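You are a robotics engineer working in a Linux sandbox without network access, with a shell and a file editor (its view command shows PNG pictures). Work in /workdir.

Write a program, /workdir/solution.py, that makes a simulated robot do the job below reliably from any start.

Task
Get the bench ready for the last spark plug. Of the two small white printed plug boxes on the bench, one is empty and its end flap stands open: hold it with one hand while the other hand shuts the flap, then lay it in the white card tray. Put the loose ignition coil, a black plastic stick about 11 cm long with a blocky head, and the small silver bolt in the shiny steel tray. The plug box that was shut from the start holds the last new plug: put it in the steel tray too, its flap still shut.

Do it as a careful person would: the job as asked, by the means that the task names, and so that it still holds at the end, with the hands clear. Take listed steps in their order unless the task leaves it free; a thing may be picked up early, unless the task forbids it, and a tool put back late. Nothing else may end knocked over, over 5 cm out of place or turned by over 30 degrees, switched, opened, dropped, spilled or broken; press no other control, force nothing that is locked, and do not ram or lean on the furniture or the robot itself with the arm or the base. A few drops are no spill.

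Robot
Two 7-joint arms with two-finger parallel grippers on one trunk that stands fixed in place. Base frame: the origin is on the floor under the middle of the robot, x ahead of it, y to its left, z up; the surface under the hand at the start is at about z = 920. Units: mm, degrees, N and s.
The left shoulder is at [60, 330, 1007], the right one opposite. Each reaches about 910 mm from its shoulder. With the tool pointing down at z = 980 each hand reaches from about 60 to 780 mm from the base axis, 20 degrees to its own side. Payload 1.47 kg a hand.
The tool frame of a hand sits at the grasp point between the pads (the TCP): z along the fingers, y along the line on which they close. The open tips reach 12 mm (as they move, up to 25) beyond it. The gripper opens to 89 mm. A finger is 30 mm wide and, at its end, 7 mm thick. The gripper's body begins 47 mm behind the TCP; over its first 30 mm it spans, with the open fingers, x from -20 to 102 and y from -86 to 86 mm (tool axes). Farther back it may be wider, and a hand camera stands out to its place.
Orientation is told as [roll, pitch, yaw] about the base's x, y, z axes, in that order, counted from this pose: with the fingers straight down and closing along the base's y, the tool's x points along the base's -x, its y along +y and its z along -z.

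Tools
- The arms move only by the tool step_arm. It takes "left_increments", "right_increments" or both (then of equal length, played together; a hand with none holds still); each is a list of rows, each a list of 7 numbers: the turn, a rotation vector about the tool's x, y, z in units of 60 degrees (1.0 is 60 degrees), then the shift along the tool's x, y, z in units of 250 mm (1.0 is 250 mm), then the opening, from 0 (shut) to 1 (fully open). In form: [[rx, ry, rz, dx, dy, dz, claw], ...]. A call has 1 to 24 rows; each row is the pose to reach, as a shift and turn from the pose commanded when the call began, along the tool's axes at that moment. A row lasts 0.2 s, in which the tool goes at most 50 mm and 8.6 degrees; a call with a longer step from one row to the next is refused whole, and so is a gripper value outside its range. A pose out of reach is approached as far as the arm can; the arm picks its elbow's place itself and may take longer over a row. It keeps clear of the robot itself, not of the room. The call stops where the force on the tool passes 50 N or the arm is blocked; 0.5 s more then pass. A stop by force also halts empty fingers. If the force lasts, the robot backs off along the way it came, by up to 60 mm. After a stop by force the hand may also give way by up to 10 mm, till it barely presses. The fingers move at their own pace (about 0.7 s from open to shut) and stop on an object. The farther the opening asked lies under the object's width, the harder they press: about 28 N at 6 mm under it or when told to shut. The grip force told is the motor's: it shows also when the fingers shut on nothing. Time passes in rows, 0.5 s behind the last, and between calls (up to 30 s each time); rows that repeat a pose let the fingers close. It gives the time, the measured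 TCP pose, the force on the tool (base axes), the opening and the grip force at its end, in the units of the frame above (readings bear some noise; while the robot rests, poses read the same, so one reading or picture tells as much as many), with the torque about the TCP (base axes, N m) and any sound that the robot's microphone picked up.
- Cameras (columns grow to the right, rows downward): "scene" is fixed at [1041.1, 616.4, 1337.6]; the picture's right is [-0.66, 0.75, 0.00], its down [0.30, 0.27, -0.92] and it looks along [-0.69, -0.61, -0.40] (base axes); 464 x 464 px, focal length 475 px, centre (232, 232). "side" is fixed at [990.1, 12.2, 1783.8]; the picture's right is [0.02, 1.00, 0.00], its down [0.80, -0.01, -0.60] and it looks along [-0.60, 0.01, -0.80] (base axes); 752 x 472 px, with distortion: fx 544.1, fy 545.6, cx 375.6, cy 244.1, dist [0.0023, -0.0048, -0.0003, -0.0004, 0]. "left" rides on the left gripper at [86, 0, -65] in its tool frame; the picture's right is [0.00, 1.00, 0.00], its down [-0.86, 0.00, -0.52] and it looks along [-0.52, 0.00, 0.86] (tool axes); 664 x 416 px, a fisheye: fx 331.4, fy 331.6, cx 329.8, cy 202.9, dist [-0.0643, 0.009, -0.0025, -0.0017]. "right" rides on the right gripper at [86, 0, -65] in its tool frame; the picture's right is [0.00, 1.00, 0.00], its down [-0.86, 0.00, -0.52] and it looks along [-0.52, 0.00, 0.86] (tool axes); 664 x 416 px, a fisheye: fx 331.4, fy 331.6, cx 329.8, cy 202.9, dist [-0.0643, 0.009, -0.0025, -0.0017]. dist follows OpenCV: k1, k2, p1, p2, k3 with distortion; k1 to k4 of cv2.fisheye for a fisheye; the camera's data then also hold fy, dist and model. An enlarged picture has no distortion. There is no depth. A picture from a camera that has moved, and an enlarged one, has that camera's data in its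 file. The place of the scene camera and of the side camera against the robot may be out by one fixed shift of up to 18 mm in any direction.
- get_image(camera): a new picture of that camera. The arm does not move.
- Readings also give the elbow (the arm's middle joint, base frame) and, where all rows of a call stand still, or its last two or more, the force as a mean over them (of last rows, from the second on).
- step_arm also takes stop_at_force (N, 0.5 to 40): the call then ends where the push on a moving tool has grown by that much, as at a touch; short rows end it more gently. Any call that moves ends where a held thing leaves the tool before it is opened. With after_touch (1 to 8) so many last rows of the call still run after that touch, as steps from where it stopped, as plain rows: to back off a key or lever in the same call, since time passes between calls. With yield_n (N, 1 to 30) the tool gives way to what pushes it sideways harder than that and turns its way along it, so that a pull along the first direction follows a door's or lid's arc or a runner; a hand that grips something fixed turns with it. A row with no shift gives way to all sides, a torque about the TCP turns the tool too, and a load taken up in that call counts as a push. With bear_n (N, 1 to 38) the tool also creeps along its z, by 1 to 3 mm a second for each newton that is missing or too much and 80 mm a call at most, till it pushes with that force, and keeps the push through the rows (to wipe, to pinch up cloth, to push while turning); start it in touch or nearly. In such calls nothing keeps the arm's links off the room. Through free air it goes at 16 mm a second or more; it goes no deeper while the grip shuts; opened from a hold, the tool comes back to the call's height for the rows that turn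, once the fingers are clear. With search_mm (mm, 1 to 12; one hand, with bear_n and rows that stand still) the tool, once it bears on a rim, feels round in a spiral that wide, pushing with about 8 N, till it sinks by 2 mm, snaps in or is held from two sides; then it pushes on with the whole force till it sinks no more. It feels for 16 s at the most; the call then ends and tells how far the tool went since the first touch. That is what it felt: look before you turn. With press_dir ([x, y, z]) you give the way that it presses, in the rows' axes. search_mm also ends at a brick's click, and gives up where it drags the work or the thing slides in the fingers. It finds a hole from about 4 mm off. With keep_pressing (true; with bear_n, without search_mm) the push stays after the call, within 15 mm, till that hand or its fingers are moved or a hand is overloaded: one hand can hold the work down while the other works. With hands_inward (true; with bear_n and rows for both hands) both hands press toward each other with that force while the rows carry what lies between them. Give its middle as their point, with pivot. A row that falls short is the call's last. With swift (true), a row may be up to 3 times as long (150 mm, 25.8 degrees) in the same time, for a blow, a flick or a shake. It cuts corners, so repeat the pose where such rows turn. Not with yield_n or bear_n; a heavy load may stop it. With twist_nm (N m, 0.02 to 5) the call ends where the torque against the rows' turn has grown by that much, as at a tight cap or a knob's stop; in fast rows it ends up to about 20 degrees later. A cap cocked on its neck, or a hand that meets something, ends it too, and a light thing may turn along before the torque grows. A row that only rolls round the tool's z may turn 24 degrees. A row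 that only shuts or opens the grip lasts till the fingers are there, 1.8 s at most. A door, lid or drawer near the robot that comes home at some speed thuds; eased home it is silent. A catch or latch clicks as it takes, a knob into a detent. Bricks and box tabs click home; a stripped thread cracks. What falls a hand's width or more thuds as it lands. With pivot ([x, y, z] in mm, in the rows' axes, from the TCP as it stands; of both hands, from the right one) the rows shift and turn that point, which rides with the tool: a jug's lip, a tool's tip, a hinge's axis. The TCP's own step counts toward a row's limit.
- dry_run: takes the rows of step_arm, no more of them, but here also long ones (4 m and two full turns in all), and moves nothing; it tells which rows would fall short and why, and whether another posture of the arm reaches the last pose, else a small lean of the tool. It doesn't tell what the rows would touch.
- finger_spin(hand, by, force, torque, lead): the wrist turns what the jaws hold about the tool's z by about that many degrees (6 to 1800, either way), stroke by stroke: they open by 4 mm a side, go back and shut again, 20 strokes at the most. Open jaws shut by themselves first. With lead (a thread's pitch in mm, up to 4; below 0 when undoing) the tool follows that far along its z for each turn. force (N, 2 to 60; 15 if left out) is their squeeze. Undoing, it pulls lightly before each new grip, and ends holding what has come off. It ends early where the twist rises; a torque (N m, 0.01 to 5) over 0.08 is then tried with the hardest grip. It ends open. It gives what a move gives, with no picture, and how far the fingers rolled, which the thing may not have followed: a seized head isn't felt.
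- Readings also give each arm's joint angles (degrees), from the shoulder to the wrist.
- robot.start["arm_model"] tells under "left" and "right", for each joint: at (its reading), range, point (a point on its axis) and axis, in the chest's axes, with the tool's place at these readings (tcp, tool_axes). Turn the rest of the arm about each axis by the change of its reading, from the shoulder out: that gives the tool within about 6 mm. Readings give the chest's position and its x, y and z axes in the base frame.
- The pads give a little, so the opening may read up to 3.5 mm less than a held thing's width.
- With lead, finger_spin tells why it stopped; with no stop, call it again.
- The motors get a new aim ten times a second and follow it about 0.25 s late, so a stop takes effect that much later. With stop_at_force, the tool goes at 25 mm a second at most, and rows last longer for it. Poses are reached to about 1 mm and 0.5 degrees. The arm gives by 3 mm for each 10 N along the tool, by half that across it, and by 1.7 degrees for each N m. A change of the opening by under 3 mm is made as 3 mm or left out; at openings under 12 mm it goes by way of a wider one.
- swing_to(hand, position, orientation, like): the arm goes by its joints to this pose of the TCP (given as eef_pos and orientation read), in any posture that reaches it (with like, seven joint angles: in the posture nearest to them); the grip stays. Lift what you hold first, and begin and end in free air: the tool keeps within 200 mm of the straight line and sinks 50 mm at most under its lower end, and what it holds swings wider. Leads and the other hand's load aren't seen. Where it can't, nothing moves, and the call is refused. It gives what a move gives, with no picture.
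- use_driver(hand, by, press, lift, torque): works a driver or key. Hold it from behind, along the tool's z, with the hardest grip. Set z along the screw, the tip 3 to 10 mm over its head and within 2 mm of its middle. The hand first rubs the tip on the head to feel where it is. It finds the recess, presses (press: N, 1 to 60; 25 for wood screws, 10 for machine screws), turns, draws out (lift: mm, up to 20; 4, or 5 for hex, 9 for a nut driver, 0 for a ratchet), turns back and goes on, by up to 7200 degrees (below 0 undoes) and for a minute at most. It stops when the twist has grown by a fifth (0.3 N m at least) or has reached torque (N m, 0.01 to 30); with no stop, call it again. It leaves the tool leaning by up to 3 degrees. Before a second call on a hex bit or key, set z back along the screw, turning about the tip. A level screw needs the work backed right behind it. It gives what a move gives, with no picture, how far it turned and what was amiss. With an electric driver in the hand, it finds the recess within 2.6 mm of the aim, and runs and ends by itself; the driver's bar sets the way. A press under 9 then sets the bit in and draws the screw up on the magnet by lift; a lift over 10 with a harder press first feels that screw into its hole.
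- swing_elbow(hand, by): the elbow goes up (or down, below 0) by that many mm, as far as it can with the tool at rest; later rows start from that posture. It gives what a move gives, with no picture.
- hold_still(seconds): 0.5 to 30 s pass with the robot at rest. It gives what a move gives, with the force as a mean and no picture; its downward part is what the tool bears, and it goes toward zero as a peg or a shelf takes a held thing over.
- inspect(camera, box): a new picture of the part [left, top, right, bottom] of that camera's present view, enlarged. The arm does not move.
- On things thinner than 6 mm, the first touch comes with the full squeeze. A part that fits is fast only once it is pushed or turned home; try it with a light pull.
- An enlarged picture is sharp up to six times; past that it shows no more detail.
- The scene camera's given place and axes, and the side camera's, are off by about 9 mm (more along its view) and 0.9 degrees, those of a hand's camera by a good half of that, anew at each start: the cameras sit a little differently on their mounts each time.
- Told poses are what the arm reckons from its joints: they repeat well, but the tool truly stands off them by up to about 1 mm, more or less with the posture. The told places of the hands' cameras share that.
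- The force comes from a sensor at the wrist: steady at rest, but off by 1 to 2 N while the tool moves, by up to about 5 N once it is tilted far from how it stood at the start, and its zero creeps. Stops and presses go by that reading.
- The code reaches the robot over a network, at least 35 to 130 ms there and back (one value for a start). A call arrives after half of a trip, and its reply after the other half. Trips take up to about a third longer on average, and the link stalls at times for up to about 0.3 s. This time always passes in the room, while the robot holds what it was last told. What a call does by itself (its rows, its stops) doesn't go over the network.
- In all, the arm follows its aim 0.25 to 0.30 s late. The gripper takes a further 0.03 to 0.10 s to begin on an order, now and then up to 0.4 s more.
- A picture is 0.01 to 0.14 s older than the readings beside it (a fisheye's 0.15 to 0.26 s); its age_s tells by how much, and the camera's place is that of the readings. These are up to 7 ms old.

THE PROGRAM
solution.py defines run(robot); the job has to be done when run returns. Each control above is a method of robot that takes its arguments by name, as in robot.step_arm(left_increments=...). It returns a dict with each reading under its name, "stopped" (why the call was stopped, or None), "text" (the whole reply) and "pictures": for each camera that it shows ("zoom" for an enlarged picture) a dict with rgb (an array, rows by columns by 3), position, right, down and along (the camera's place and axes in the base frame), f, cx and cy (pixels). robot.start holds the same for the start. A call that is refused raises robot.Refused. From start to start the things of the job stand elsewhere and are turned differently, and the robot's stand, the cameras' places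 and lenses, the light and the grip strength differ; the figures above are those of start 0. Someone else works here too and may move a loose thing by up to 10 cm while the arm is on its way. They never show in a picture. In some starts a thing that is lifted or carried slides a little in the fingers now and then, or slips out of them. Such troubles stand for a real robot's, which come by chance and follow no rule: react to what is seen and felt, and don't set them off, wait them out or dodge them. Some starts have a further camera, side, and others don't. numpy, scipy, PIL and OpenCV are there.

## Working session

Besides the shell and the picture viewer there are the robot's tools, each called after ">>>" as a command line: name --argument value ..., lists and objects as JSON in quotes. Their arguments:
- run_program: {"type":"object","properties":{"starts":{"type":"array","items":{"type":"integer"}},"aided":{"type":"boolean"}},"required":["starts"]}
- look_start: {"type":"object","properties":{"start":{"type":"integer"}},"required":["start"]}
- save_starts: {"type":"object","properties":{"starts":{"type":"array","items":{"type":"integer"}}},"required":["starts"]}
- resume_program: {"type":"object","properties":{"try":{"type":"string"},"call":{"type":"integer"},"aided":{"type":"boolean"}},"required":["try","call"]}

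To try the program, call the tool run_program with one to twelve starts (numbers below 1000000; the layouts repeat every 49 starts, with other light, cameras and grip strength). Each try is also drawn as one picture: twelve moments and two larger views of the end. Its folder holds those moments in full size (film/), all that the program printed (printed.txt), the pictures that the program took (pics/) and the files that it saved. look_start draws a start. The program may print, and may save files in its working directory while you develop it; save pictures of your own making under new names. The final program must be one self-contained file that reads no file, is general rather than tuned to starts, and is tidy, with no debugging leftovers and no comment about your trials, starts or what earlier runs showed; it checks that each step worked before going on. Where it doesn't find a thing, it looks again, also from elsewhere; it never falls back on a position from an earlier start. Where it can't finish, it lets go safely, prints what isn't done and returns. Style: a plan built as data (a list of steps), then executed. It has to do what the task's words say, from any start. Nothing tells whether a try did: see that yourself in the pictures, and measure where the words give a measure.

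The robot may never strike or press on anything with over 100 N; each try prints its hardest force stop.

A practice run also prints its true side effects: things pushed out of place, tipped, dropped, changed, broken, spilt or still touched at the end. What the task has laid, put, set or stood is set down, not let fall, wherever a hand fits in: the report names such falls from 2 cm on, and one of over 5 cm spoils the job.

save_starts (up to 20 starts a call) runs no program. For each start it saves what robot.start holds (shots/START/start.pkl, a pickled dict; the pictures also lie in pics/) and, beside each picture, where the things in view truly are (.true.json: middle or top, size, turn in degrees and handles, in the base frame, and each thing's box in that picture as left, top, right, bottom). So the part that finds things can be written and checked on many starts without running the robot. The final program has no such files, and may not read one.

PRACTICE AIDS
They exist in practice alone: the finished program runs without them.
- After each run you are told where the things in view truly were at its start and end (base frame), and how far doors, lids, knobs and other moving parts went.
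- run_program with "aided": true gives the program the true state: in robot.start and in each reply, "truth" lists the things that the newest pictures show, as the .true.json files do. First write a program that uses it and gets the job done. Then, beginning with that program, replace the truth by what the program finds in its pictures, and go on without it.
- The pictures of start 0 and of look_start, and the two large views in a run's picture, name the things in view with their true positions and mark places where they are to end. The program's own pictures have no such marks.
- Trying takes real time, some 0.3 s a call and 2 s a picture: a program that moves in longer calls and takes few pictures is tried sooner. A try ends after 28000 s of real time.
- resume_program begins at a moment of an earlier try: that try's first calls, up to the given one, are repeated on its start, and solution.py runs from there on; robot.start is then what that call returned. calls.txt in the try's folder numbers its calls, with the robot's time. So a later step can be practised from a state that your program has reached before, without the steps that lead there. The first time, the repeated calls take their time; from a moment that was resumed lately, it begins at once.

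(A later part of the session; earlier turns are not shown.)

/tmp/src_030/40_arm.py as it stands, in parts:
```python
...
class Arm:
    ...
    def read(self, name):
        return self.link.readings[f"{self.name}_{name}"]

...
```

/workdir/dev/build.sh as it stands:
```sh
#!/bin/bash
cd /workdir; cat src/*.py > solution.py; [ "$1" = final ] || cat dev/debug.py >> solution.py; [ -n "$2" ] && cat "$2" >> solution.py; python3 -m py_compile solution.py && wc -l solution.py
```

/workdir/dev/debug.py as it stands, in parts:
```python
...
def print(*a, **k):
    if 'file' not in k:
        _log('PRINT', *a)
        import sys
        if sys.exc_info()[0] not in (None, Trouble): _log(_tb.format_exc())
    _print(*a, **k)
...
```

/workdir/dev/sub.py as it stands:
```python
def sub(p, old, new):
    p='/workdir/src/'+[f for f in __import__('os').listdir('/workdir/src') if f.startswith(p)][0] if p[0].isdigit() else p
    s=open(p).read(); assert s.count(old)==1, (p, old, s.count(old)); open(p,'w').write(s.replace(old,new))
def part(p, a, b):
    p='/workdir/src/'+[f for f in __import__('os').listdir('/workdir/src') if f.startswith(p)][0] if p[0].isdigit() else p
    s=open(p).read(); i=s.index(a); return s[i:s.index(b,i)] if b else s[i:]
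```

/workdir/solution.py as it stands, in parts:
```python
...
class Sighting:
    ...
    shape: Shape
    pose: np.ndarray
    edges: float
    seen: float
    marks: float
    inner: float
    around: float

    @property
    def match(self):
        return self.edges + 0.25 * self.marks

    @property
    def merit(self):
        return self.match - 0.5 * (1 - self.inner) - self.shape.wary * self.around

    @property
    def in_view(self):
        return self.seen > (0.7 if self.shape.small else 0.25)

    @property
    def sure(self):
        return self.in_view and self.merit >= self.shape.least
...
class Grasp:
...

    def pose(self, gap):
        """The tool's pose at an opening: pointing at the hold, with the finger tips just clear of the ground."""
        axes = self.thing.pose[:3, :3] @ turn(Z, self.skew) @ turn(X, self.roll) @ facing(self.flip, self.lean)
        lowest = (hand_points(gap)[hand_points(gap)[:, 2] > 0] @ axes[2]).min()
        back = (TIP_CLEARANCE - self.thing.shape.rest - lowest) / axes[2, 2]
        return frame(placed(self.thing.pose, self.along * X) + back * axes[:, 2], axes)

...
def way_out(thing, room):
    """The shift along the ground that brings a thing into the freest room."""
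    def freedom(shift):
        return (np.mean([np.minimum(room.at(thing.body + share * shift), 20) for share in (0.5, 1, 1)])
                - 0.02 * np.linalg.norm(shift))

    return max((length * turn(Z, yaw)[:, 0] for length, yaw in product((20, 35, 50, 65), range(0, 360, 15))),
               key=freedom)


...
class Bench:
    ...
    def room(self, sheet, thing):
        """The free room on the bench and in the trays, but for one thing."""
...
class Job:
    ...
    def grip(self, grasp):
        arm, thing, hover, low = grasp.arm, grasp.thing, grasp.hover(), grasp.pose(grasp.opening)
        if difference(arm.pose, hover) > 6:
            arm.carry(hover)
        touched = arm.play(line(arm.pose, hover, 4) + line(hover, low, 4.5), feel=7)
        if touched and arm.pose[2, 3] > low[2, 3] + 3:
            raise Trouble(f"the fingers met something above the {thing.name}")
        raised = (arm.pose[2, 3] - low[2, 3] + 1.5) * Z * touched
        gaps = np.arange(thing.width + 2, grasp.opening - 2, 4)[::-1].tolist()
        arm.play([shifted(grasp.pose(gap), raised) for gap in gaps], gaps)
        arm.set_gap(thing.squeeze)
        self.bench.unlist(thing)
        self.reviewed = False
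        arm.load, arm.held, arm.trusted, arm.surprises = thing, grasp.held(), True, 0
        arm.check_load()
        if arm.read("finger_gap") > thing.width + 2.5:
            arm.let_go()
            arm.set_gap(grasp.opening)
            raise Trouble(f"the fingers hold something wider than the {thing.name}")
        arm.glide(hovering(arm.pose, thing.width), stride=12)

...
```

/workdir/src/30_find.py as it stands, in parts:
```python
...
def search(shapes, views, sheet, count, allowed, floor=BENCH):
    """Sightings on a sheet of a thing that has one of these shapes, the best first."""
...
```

View /tmp/m.png

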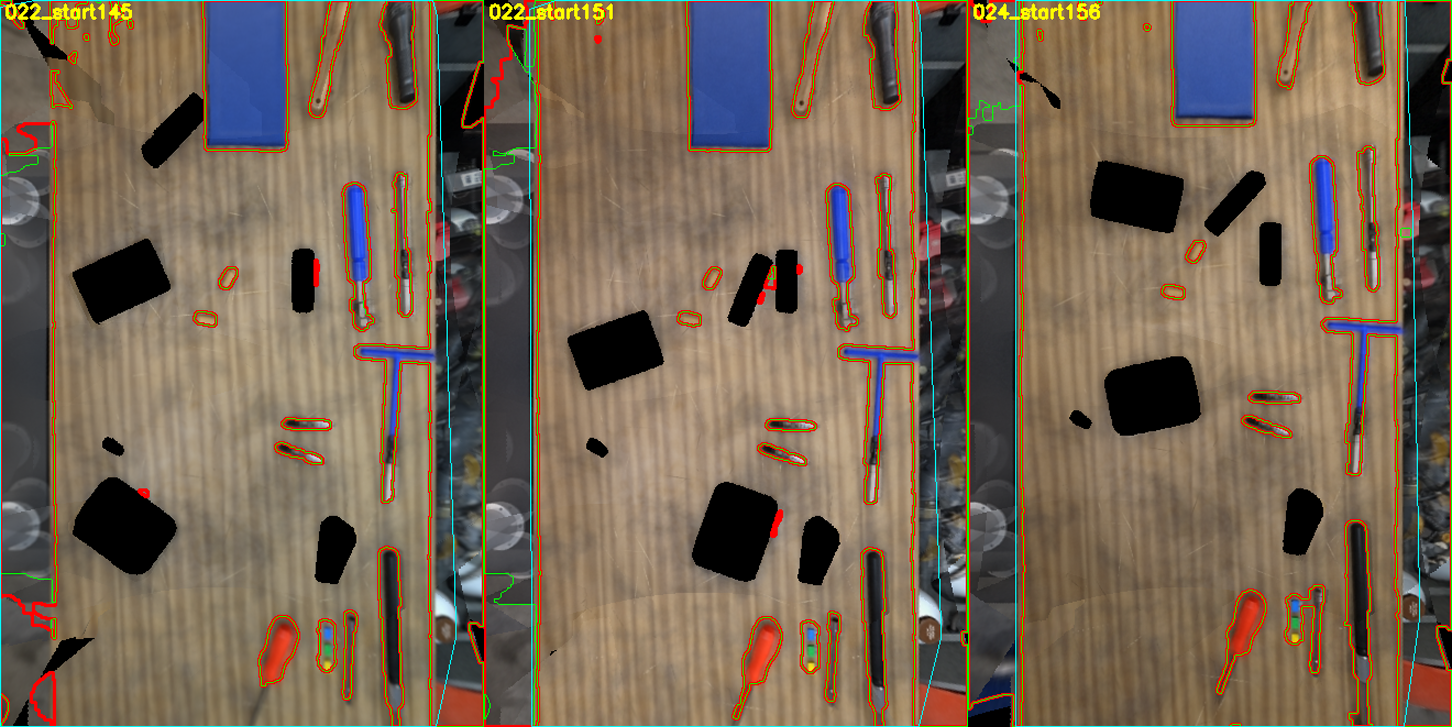

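```bash
cd /workdir && python3 dev/vw.py 2 031_start188:106,150 031_start186:135,138
```

```text
(no output)
```

View /tmp/m.png

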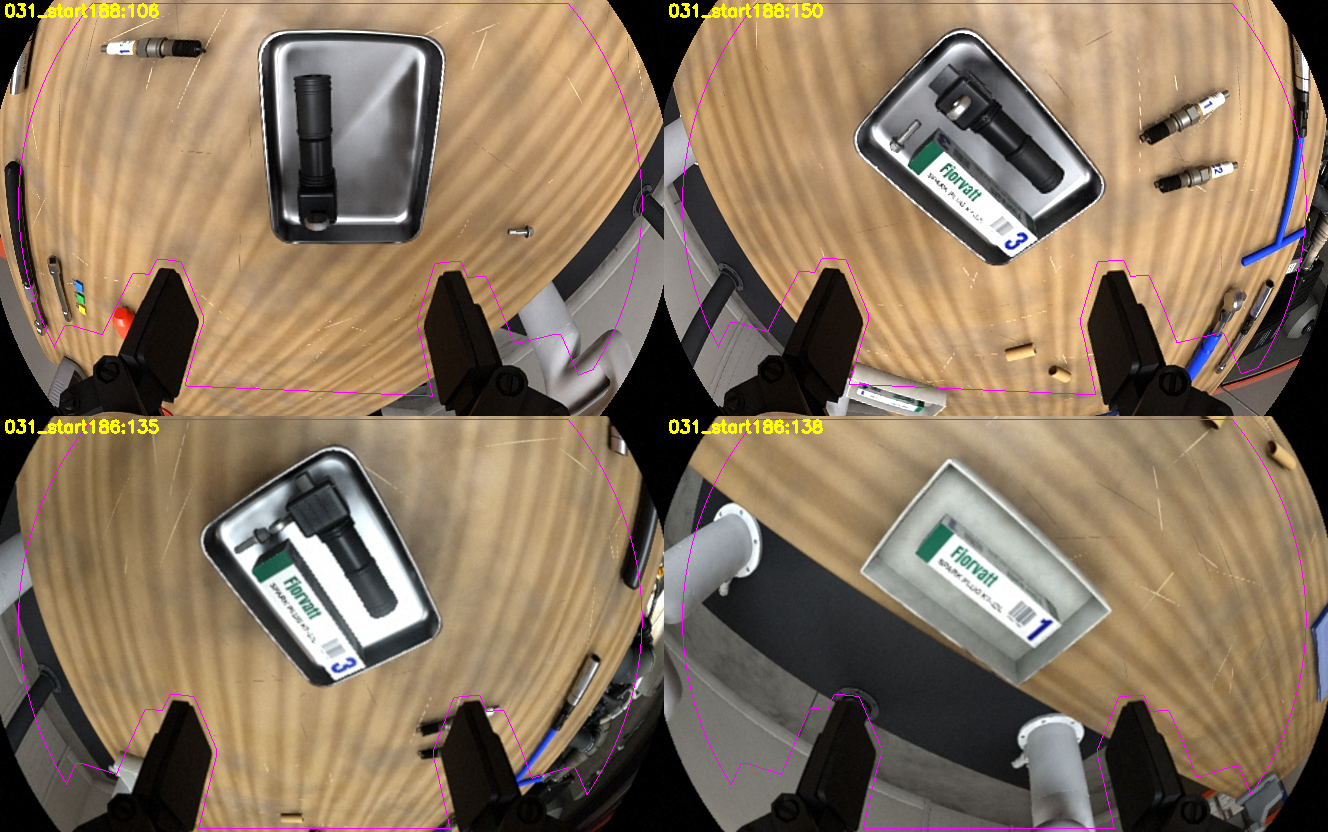

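```bash
cd /workdir && dev/L 031_start179 110 190 | cut -c1-170 | head -50; echo; dev/L 031_start20417 66 150 | cut -c1-170 | head -50
```

```text
[117 234.4] spot steel tray M0.78* e0.81 m0.00 in1.00 ar0.15 seen1.00 (561,270.1,920.0 h75)  [[0.78]] ['coil'] 0.3s
[117 234.4] spot coil M0.17  e0.31 m0.05 in0.71 ar0.01 seen1.00 (537.1,264.7,935.5 h75)  [[]]  0.3s
[117 234.4] ===== put the bolt in the steel tray
[117 234.4] grasp bolt left along -4 flip 0 lean 0 roll 0 skew 0 open 28 crowd 0.0 onward 1.7 0.4s
[120 239] spot bolt M0.70* e0.73 m0.00 in0.98 ar0.02 seen1.00 (355.6,102.2,924.5 h34)  [[0.7]]  0.4s
[120 239] grasp bolt left along -4 flip 0 lean 0 roll 0 skew 0 open 28 crowd 0.0 onward 1.7 0.3s
[123 243.4] spot bolt M0.77* e0.82 m0.00 in0.98 ar0.03 seen1.00 (355,101.9,924.5 h35)  [[0.77, -0.03]]  0.4s
[130 254.2] spot steel tray M0.81* e0.84 m0.00 in1.00 ar0.15 seen0.57 (560.4,269.8,920.0 h75)  [[0.81]] ['coil'] 0.3s
[130 254.2] set_down bolt tool (574.9,217.8,950.4 h-15) thing (578.8,216.7,928.0 h-15)
[132 258.5] PRINT Trying to put the bolt in the steel tray: the bolt met something on its way down.
[132 258.5] ===== put the bolt in the steel tray
[132 258.5] ASIDE bolt
[132 258.5] set_down bolt tool (652,205.8,946.9 h-120) thing (650,202.4,924.5 h-120)
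[141 277.3] spot bolt M0.66* e0.69 m0.00 in1.00 ar0.02 seen1.00 (648.8,202.9,924.5 h-119)  [[0.65]]  0.4s
[141 277.3] grasp bolt left along -4 flip 0 lean 0 roll 0 skew 0 open 28 crowd 0.0 onward 1.7 0.2s
[143 279.5] spot bolt M0.65* e0.68 m0.00 in0.99 ar0.02 seen1.00 (648.5,203.1,924.5 h-121)  [[0.65]]  0.4s
[143 279.5] grasp bolt left along -4 flip 0 lean 0 roll 0 skew 0 open 28 crowd 0.0 onward 1.7 0.2s
[146 283.2] spot bolt M0.75* e0.81 m0.00 in0.94 ar0.02 seen1.00 (649.2,203.7,924.5 h-119)  [[0.75, -0.09]]  0.4s
[153 295.6] spot steel tray M0.81* e0.84 m0.00 in1.00 ar0.14 seen0.57 (560.2,270,920.0 h75)  [[0.81]] ['coil'] 0.3s
[153 295.6] set_down bolt tool (574.8,218,950.4 h-15) thing (578.6,217,928.0 h-15)
[160 307.1] spot steel tray M0.83* e0.84 m0.00 in1.00 ar0.03 seen1.00 (560.5,270.2,920.0 h75)  [[0.83]] ['coil', 'bolt'] 0.3s
[160 307.1] spot bolt M0.06  e0.20 m0.00 in1.00 ar0.12 seen1.00 (579,216.5,928.0 h-15)  [[-0.21]]  0.5s
[160 307.1] ===== put the full box in the steel tray
[160 307.1] grasp full box right along 0 flip 0 lean 0 roll 0 skew 0 open 41 crowd 0.0 onward inf 0.5s
[164 315.3] spot full box M0.91* e0.78 m0.74 in0.95 ar0.07 seen1.00 (699,-199.5,932.5 h-90)  [[0.91, 0.14, 0.06]]  0.5s
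[164 315.3] grasp full box right along 0 flip 0 lean 0 roll 0 skew 0 open 41 crowd 0.0 onward inf 0.4s
[167 319.7] spot full box M0.97* e0.84 m0.97 in0.82 ar0.08 seen1.00 (699,-199.5,932.5 h-90)  [[0.96, 0.13, 0.06]]  0.5s
[171 326.8] ASIDE full box
[171 326.8] set_down full box tool (545,-47.6,946.9 h120) thing (545,-47.6,932.5 h120)
[181 350.8] spot full box M0.85* e0.77 m0.63 in0.91 ar0.09 seen1.00 (545.1,-46.8,932.5 h120)  [[0.85, 0.09, -0.13]]  0.4s
[181 350.8] ===== put the full box in the steel tray
[181 350.8] grasp full box left along 0 flip 180 lean 0 roll 0 skew 0 open 41 crowd 0.0 onward 0.8 0.3s
[185 358.4] spot full box M0.89* e0.81 m0.97 in0.86 ar0.22 seen1.00 (544.5,-46.8,932.5 h120)  [[0.89, 0.06, -0.09]]  0.4s
[185 358.4] grasp full box left along 0 flip 180 lean 0 roll 0 skew 0 open 41 crowd 0.0 onward 0.8 0.2s
[188 362.4] spot full box M0.87* e0.82 m0.98 in0.73 ar0.13 seen1.00 (544.6,-47.4,932.5 h120)  [[0.88, 0.03, 0.01]]  0.3s

[ 68 151.4] spot card tray M0.65* e0.68 m0.00 in0.98 ar0.07 seen1.00 (435.9,-134.9,920.0 h63)  [[0.65, -0.03, -0.16]] ['empty box'] 0.3s
[ 68 151.4] spot empty box M0.67* e0.58 m0.62 in0.88 ar0.01 seen1.00 (436.3,-134.2,936.0 h-117)  [[-0.37, -0.41]]  0.5s
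[ 68 151.4] ===== put the coil in the steel tray
[ 68 151.4] grasp coil left along 3 flip 0 lean 0 roll -16 skew 0 open 37 crowd 0.0 onward 0.2 0.4s
[ 73 161.3] spot coil M0.82* e0.70 m0.72 in0.89 ar0.01 seen1.00 (798.8,336.4,932.0 h100)  [[0.82, -0.22]]  0.6s
[ 73 161.3] grasp coil left along 3 flip 0 lean 0 roll -16 skew 0 open 37 crowd 0.0 onward 0.2 0.2s
[ 76 164.6] spot coil M0.68* e0.68 m0.36 in0.87 ar0.05 seen1.00 (799.4,334.8,932.0 h101)  [[0.68, -0.15]]  0.6s
[ 80 172.4] PRINT Trying to put the coil in the steel tray: the coil is not between the fingers.
[ 80 172.4] ===== put the coil in the steel tray
[ 84 176.2] spot coil M0.82* e0.69 m0.72 in0.91 ar0.02 seen1.00 (795.6,347.4,932.0 h85)  [[0.82, -0.15]]  0.6s
[ 84 176.2] grasp coil left along 3 flip 0 lean 0 roll -16 skew 0 open 37 crowd 0.0 onward 0.2 0.3s
[ 87 179.8] spot coil M0.79* e0.70 m0.69 in0.85 ar0.01 seen1.00 (795.6,347.1,932.0 h85)  [[0.79, -0.14]]  0.6s
[ 87 179.8] grasp coil left along 3 flip 0 lean 0 roll -16 skew 0 open 37 crowd 0.0 onward 0.2 0.3s
[ 90 183.3] spot coil M0.67* e0.69 m0.29 in0.87 ar0.05 seen1.00 (795.4,347.5,932.0 h84)  [[0.64, -0.13]]  0.7s
[ 94 191.1] PRINT Trying to put the coil in the steel tray: the coil is not between the fingers.
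[ 94 191.1] ===== put the coil in the steel tray
[ 98 194.9] spot coil M0.82* e0.70 m0.70 in0.90 ar0.01 seen1.00 (786.4,345.9,932.0 h93)  [[0.83, -0.2]]  0.5s
[ 98 194.9] grasp coil left along 3 flip 0 lean 0 roll -16 skew 0 open 37 crowd 0.0 onward 0.2 0.5s
[100 197.5] spot coil M0.82* e0.70 m0.71 in0.90 ar0.01 seen1.00 (786.4,345.9,932.0 h93)  [[0.82, -0.06]]  0.6s
[100 197.5] grasp coil left along 3 flip 0 lean 20 roll 0 skew -40 open 69 crowd 0.0 onward 0.3 0.4s
[104 203.3] spot coil M0.79* e0.69 m0.75 in0.95 ar0.11 seen0.99 (786.8,345.3,932.0 h93)  [[0.79, 0.11, -0.18]]  0.7s
[105 206.7] PRINT Trying to put the coil in the steel tray: the fingers met something above the coil.
[105 206.7] ===== put the coil in the steel tray
[106 208.4] grasp coil left along 3 flip 0 lean 20 roll 0 skew -40 open 69 crowd 0.0 onward 0.3 0.2s
[109 212.1] spot coil M0.72* e0.75 m0.65 in0.64 ar0.03 seen1.00 (785.3,347.3,932.0 h95)  [[0.72, -0.23]]  0.5s
[109 212.1] grasp coil left along 3 flip 0 lean 20 roll 0 skew -40 open 69 crowd 0.0 onward 0.3 0.3s
[109 212.1] DRAW coil left [20.  0.  0.] (785.3,347.3,932.0 h95)
[118 230.4] spot coil M0.76* e0.71 m0.77 in0.73 ar0.01 seen1.00 (806.1,348.3,932.0 h95)  [[0.76, -0.01, -0.02]]  0.6s
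[118 230.4] PRINT Trying to put the coil in the steel tray: the coil had first to be drawn clear of what lies by it.
[118 230.4] ===== put the coil in the steel tray
[118 230.4] grasp coil left along 3 flip 0 lean -10 roll -16 skew 0 open 37 crowd 38.5 onward 0.2 1.1s
[121 236.1] spot coil M0.72* e0.67 m0.65 in0.81 ar0.03 seen1.00 (806.6,345.2,932.0 h96)  [[0.74, -0.12]]  0.6s
[121 236.1] grasp coil left along 3 flip 0 lean 0 roll -16 skew 0 open 37 crowd 0.0 onward 0.2 0.1s
[124 239.7] spot coil M0.68* e0.73 m0.19 in0.86 ar0.04 seen1.00 (806.4,347,932.0 h95)  [[0.68, -0.11]]  0.6s
[131 252.3] spot steel tray M0.78* e0.83 m0.00 in1.00 ar0.25 seen0.68 (370.5,279,920.0 h15)  [[0.78, 0.38]]  0.3s
[131 252.3] set_down coil tool (356,298.4,955.1 h15) thing (353.1,297.6,935.5 h15)
[139 266.2] spot steel tray M0.73* e0.85 m0.00 in1.00 ar0.61 seen1.00 (370.3,279.1,920.0 h15)  [[0.72]] ['coil'] 0.3s
[139 266.2] spot coil M0.33  e0.45 m0.03 in0.76 ar0.01 seen1.00 (353.9,297.3,935.5 h15)  [[]]  0.3s
[139 266.2] ===== put the bolt in the steel tray
[139 266.2] grasp bolt left along -4 flip 0 lean 0 roll 0 skew 0 open 28 crowd 0.0 onward 2.5 0.4s
[142 270.5] spot bolt M0.67* e0.68 m0.00 in0.99 ar0.01 seen1.00 (405.6,153.6,924.5 h34)  [[0.67]]  0.4s
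[142 270.5] grasp bolt left along -4 flip 0 lean 0 roll 0 skew 0 open 28 crowd 0.0 onward 2.5 0.4s
[145 274.1] spot bolt M0.57* e0.64 m0.00 in0.92 ar0.02 seen1.00 (406.5,154.2,924.5 h33)  [[0.57]]  0.4s
```

```bash
cd /workdir && dev/L 031_start20417 76 80 a | cut -c1-220; echo; dev/L 031_start20417 104 106 a | cut -c1-220; echo; dev/L 031_start179 130 132 a | cut -c1-220; python3 - <<'E'
import glob,re,collections
T=collections.Counter();F=collections.Counter()
for f in sorted(glob.glob('runs/*/log.txt')):
    if int(f[5:8])<21: continue
    last=None
    for l in open(f):
        m=re.search(r'\] grasp (.*) (left|right) along (\S+) flip (\S+) lean (\S+) roll (\S+) skew (\S+)',l)
        if m: last=(m[1],abs(int(m[6])),abs(int(m[7]))>0)
        if last and ('set_down' in l or 'held ' in l): T[last]+=1; last=None
        if last and 'PRINT' in l and ('between the' in l or 'wider' in l or 'above the' in l):
            T[last]+=1; F[last,'slip' if 'between' in l else 'wide' if 'wider' in l else 'met']+=1; last=None
for k in sorted(T): print(k,T[k],{w:F[k,w] for w in('slip','wide','met') if F[k,w]})
E
```

```text
[ 76 164.6] spot coil M0.68* e0.68 m0.36 in0.87 ar0.05 seen1.00 (799.4,334.8,932.0 h101)  [[0.68, -0.15]]  0.6s
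[ 77 168.2]    step_ l 11 [793.2, 336.7, 952.5] q [2, 44, -3, 61, -1, 59, 101] gap 37.1 0.0 F [0.8, -0.7, -0.2]  
[ 78 169.6]    step_ l 3 [793.3, 336.8, 950.8] q [2, 45, -3, 60, -1, 60, 101] gap 22.8 0.1 F [0.6, -0.6, -0.3]  
[ 79 170.6]    step_ l 1 [793.7, 336.4, 950.8] q [2, 45, -3, 60, -1, 60, 101] gap 20.7 19.5 F [0.4, -0.4, -0.3]  
[ 80 172.4]    step_ l 4 [781.4, 333.5, 994.3] q [3, 41, -3, 59, -1, 64, 101] gap 13.6 0.0 F [0.7, -1, -0.6] STOP row 4 (left hand): the held thing left the tool; the comman 
[ 80 172.4] PRINT Trying to put the coil in the steel tray: the coil is not between the fingers.
[ 80 172.4] ===== put the coil in the steel tray

[104 203.3] spot coil M0.79* e0.69 m0.75 in0.95 ar0.11 seen0.99 (786.8,345.3,932.0 h93)  [[0.79, 0.11, -0.18]]  0.7s
[105 206.7]    step_ l 12 [779.5, 339.1, 967.6] q [6, 45, -3, 57, -16, 68, 62] gap 68.7 0.0 F [0.4, 0.4, 1.9] STOP row 10 (left hand): the force on the tool changed by as muc 
[105 206.7] PRINT Trying to put the coil in the steel tray: the fingers met something above the coil.
[105 206.7] ===== put the coil in the steel tray
[106 208.4]    step_ l 5 [743.1, 308, 1066.4] q [10, 32, -4, 63, -17, 71, 65] gap 68.3 0.1 F [1.5, -0.8, -1.2]  
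[106 208.4] grasp coil left along 3 flip 0 lean 20 roll 0 skew -40 open 69 crowd 0.0 onward 0.3 0.2s

[130 254.2] spot steel tray M0.81* e0.84 m0.00 in1.00 ar0.15 seen0.57 (560.4,269.8,920.0 h75)  [[0.81]] ['coil'] 0.3s
[130 254.2] set_down bolt tool (574.9,217.8,950.4 h-15) thing (578.8,216.7,928.0 h-15)
[131 257.3]    step_ l 20 [575.4, 217.4, 966.9] q [24, 11, -12, 103, 2, 66, -5] gap 12.0 27.9 F [-0.1, -0.4, -0.4] STOP row 10 (left hand): the force on the tool changed by as muc 
[132 258.5]    step_ l 3 [574.4, 217.8, 991.5] q [23, 10, -12, 100, 3, 70, -4] gap 12.0 27.8 F [0, -0.2, 0]  
[132 258.5] PRINT Trying to put the bolt in the steel tray: the bolt met something on its way down.
[132 258.5] ===== put the bolt in the steel tray
[132 258.5] ASIDE bolt
[132 258.5] set_down bolt tool (652,205.8,946.9 h-120) thing (650,202.4,924.5 h-120)
('bolt', 0, False) 75 {}
('bolt', 0, True) 1 {}
('coil', 0, False) 29 {'wide': 1}
('coil', 0, True) 2 {'met': 1}
('coil', 8, False) 32 {}
('coil', 8, True) 1 {}
('coil', 16, False) 19 {}
('coil', 16, True) 1 {}
('empty box', 0, False) 100 {}
('empty box', 0, True) 3 {}
('empty box', 8, False) 7 {}
('empty box', 16, False) 2 {}
('empty box', 24, False) 1 {'wide': 1}
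('full box', 0, False) 48 {}
('full box', 0, True) 3 {}
('full box', 8, False) 27 {}
('full box', 8, True) 1 {}
('full box', 16, False) 13 {'wide': 6}
('full box', 24, False) 4 {'wide': 3}
```

```bash
cd /workdir && python3 - <<'E'
import glob,re,collections
for f in sorted(glob.glob('runs/*/log.txt')):
    if int(f[5:8])<19: continue
    last=None; L=open(f).read().split('\n')
    for i,l in enumerate(L):
        m=re.search(r'\] grasp (.* box) (left|right) along (\S+) flip (\S+) lean (\S+) roll (\S+) skew (\S+)',l)
        if m: last=m if abs(int(m[6]))>=16 else None
        elif '] grasp' in l: last=None
        g=re.search(r'gap (\S+) (\S+) F',l)
        if last and g and float(g[2])>8:
            nxt=[k for k in L[i+1:i+6] if 'PRINT' in k]
            print(f[5:-8],l[:4],last.groups(),'gap',g[1],g[2],nxt[0].split(': ')[-1] if nxt else 'ok'); last=None
E
```

```text
021_start130 [136 ('full box', 'left', '0', '0', '30', '16', '0') gap 28.1 17.2 the fingers hold something wider than the full box.
021_start130 [149 ('full box', 'left', '0', '0', '30', '16', '0') gap 28.4 17.7 the fingers hold something wider than the full box.
021_start130 [162 ('full box', 'left', '0', '0', '30', '16', '0') gap 28.1 17.6 the fingers hold something wider than the full box.
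021_start130 [170 ('full box', 'left', '0', '0', '30', '16', '0') gap 0.0 14.4 ok
021_start130 [188 ('full box', 'left', '0', '0', '30', '16', '0') gap 27.7 16.7 the fingers hold something wider than the full box.
021_start130 [201 ('full box', 'left', '0', '0', '30', '16', '0') gap 28.1 17.7 the fingers hold something wider than the full box.
021_start130 [214 ('full box', 'left', '0', '0', '30', '16', '0') gap 28.4 18.9 the fingers hold something wider than the full box.
021_start130 [222 ('full box', 'left', '0', '0', '30', '16', '0') gap 0.0 17.3 ok
021_start134 [ 41 ('empty box', 'right', '-28', '180', '10', '-16', '0') gap 26.9 16.0 ok
021_start134 [118 ('full box', 'left', '0', '0', '30', '16', '0') gap 28.8 9.5 ok
021_start139 [143 ('full box', 'left', '0', '0', '30', '16', '0') gap 28.1 9.9 ok
022_start142 [139 ('full box', 'left', '0', '0', '30', '16', '0') gap 26.4 21.2 the full box is not between the fingers.
022_start144 [141 ('full box', 'right', '0', '0', '0', '24', '0') gap 29.2 25.0 the fingers hold something wider than the full box.
022_start146 [140 ('full box', 'left', '-20', '0', '30', '24', '0') gap 28.4 20.8 the fingers hold something wider than the full box.
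024_start158 [120 ('full box', 'left', '-10', '0', '30', '16', '0') gap 27.2 20.2 ok
025_start169 [ 54 ('empty box', 'left', '5', '180', '-10', '-24', '0') gap 27.6 22.5 the fingers hold something wider than the empty box.
025_start169 [163 ('full box', 'left', '0', '0', '20', '-24', '0') gap 26.9 22.0 ok
029_start6 [215 ('full box', 'left', '-30', '0', '20', '16', '0') gap 27.4 23.0 the full box is not between the fingers.
030_start6 [208 ('full box', 'left', '-10', '0', '30', '24', '0') gap 27.8 25.4 the fingers hold something wider than the full box.
031_start183 [ 41 ('empty box', 'right', '-28', '180', '10', '-16', '0') gap 27.2 15.3 ok
031_start183 [118 ('full box', 'left', '0', '0', '30', '16', '0') gap 27.2 21.4 ok
031_start188 [134 ('full box', 'left', '0', '0', '30', '16', '0') gap 28.4 10.1 ok
```

```bash
cd /workdir && for a in "031_start188 133 141" "031_start183 117 124" "024_start158 119 126" "025_start169 162 169" "021_start134 117 124" "031_start183 40 46" "022_start142 138 141" "029_start6 214 216"; do echo "== $a"; dev/L $a a | grep -o '^\[ *[0-9]*\|gap [0-9.]* [0-9.]*\|STOP.\{0,50\}' | tr '\n' ' '; echo; done; dev/L 021_start130 126 260 | grep "grasp\|DRAW\|PRINT" | cut -c1-150 | head -40
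```

```text
== 031_start188 133 141
[133 gap 40.5 0.0 [134 gap 28.4 10.1 [135 gap 27.3 22.4 [136 gap 24.9 16.8 [137 gap 24.9 16.8 [139 [139 [140 gap 24.4 16.0 [141 gap 24.4 16.2 STOP row 4 (left hand): the force on the tool changed  
== 031_start183 117 124
[117 gap 29.3 3.1 [118 gap 27.2 21.4 [119 gap 24.3 16.0 [120 gap 24.3 16.5 [122 [122 [123 gap 24.3 16.3 [124 gap 24.3 16.2 STOP row 3 (left hand): the force on the tool changed  
== 024_start158 119 126
[119 gap 27.9 1.9 [120 gap 27.2 20.2 [121 gap 26.5 18.7 [122 gap 25.5 16.7 [124 [124 [125 gap 25.5 16.8 [126 gap 25.5 17.3 
== 025_start169 162 169
[162 gap 29.3 6.0 [163 gap 26.9 22.0 [164 gap 25.7 16.6 [165 gap 24.7 15.5 [167 [167 [168 gap 24.7 15.1 [169 gap 24.7 15.5 
== 021_start134 117 124
[117 gap 40.3 0.0 [118 gap 28.8 9.5 [119 gap 27.3 21.4 [120 gap 24.8 16.4 [121 gap 24.8 15.8 [123 [123 [124 gap 24.8 15.7 
== 031_start183 40 46
[ 40 gap 28.3 2.0 [ 41 gap 27.2 15.3 [ 42 gap 25.6 14.7 [ 43 gap 25.6 13.9 [ 44 gap 0.0 20.2 [ 45 gap 0.0 21.0 
== 022_start142 138 141
[138 gap 28.1 3.0 [139 gap 26.4 21.2 [140 gap 19.2 0.0 STOP row 5 (left hand): the held thing left the tool;  [140 [140 [141 gap 19.2 0.1 
== 029_start6 214 216
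[214 gap 28.5 8.0 [215 gap 27.4 23.0 [216 gap 19.2 0.0 STOP row 4 (left hand): the held thing left the tool;  [216 [216 
[127 244.6] grasp full box left along -10 flip 0 lean 30 roll 16 skew 0 open 41 crowd 0.0 onward 1.0 1.1s
[130 250] grasp full box left along 0 flip 0 lean 30 roll 16 skew 0 open 41 crowd 0.0 onward 1.0 0.8s
[137 261.7] PRINT Trying to put the full box in the steel tray: the fingers hold something wider than the full box.
[141 265.8] grasp full box left along 0 flip 0 lean 30 roll 16 skew 0 open 41 crowd 0.0 onward 1.0 0.8s
[143 268.7] grasp full box left along 0 flip 0 lean 30 roll 16 skew 0 open 41 crowd 0.0 onward 1.0 0.8s
[150 279.8] PRINT Trying to put the full box in the steel tray: the fingers hold something wider than the full box.
[154 283.9] grasp full box left along 0 flip 0 lean 30 roll 16 skew 0 open 41 crowd 0.0 onward 1.0 0.8s
[156 286.8] grasp full box left along 0 flip 0 lean 30 roll 16 skew 0 open 41 crowd 0.0 onward 1.0 0.8s
[163 298.7] PRINT Trying to put the full box in the steel tray: the fingers hold something wider than the full box.
[167 302.9] grasp full box left along 0 flip 0 lean 30 roll 16 skew 0 open 41 crowd 0.0 onward 1.0 0.8s
[169 305.7] grasp full box left along 0 flip 0 lean 30 roll 16 skew 0 open 41 crowd 0.0 onward 1.0 0.8s
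[169 305.7] DRAW full box left [20.  0.  0.] (695.6,-200.7,932.5 h-92)
[179 328] PRINT Trying to put the full box in the steel tray: the full box had first to be drawn clear of what lies by it.
[179 328] grasp full box left along 0 flip 0 lean 30 roll 16 skew 0 open 41 crowd 0.0 onward 1.0 0.8s
[182 333.7] grasp full box left along 0 flip 0 lean 30 roll 16 skew 0 open 41 crowd 0.0 onward 1.0 0.8s
[189 346.4] PRINT Trying to put the full box in the steel tray: the fingers hold something wider than the full box.
[193 352.3] grasp full box left along 0 flip 0 lean 30 roll 16 skew 0 open 41 crowd 0.0 onward 1.0 0.8s
[195 355.1] grasp full box left along 0 flip 0 lean 30 roll 16 skew 0 open 41 crowd 0.0 onward 1.0 0.8s
[202 366.2] PRINT Trying to put the full box in the steel tray: the fingers hold something wider than the full box.
[206 370.3] grasp full box left along 0 flip 0 lean 30 roll 16 skew 0 open 41 crowd 0.0 onward 1.0 0.8s
[208 373.2] grasp full box left along 0 flip 0 lean 30 roll 16 skew 0 open 41 crowd 0.0 onward 1.0 0.9s
[215 384.5] PRINT Trying to put the full box in the steel tray: the fingers hold something wider than the full box.
[219 388.6] grasp full box left along 0 flip 0 lean 30 roll 16 skew 0 open 41 crowd 0.0 onward 1.0 0.8s
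[221 391.4] grasp full box left along 0 flip 0 lean 30 roll 16 skew 0 open 41 crowd 0.0 onward 1.0 0.8s
[221 391.4] DRAW full box left [20.  0.  0.] (694.1,-202.1,932.5 h-94)
[231 411.9] PRINT Trying to put the full box in the steel tray: the full box had first to be drawn clear of what lies by it.
[231 411.9] grasp full box right along 0 flip 180 lean 0 roll 0 skew 0 open 41 crowd 0.0 onward inf 0.7s
[235 419.9] grasp full box right along 0 flip 180 lean 0 roll 0 skew 0 open 41 crowd 0.0 onward inf 0.8s
[251 451.5] grasp full box left along 0 flip 180 lean 0 roll 0 skew -20 open 54 crowd 8.8 onward 0.8 2.1s
[255 460] grasp full box left along -10 flip 180 lean 0 roll 0 skew 20 open 54 crowd 13.6 onward 0.8 3.3s
```

```bash
cd /workdir && python3 - <<'E'
exec(open('dev/sub.py').read())
sub('60','''        if arm.read("finger_gap") > thing.width + 2.5:
''','''        if arm.read("finger_gap") > grasp.widest_reading:
''')
sub('50','''    def pose(self, gap):
        """The tool's pose at an opening''','''    @property
    def widest_reading(self):
        """The largest opening that a good grip can read; a roll catches the thing across its edges at first."""
        return self.thing.width + 2.5 + 0.1 * abs(self.roll)

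    def pose(self, gap):
        """The tool's pose at an opening''')
sub('50','''    """The shift along the ground that brings a thing into the freest room."""
''','''    """The shift along the ground that brings a thing into the freest room, and rather into easy reach than out."""
''')
sub('50','''                - 0.02 * np.linalg.norm(shift))
''','''                - 0.02 * np.linalg.norm(shift) - 0.01 * abs(thing.pose[0, 3] + shift[0] - 500))
''')
E
dev/build.sh final && awk 'length>120{print FILENAME": "FNR}' solution.py; cp solution.py /tmp/final_032.py; dev/build.sh; python3 -c "
for s in (228,190,191,192,193,194,195,196,197,198,199,200): print(s,s%49,end='; ')"
```

```text
1860 solution.py
1937 solution.py
228 32; 190 43; 191 44; 192 45; 193 46; 194 47; 195 48; 196 0; 197 1; 198 2; 199 3; 200 4; 
```

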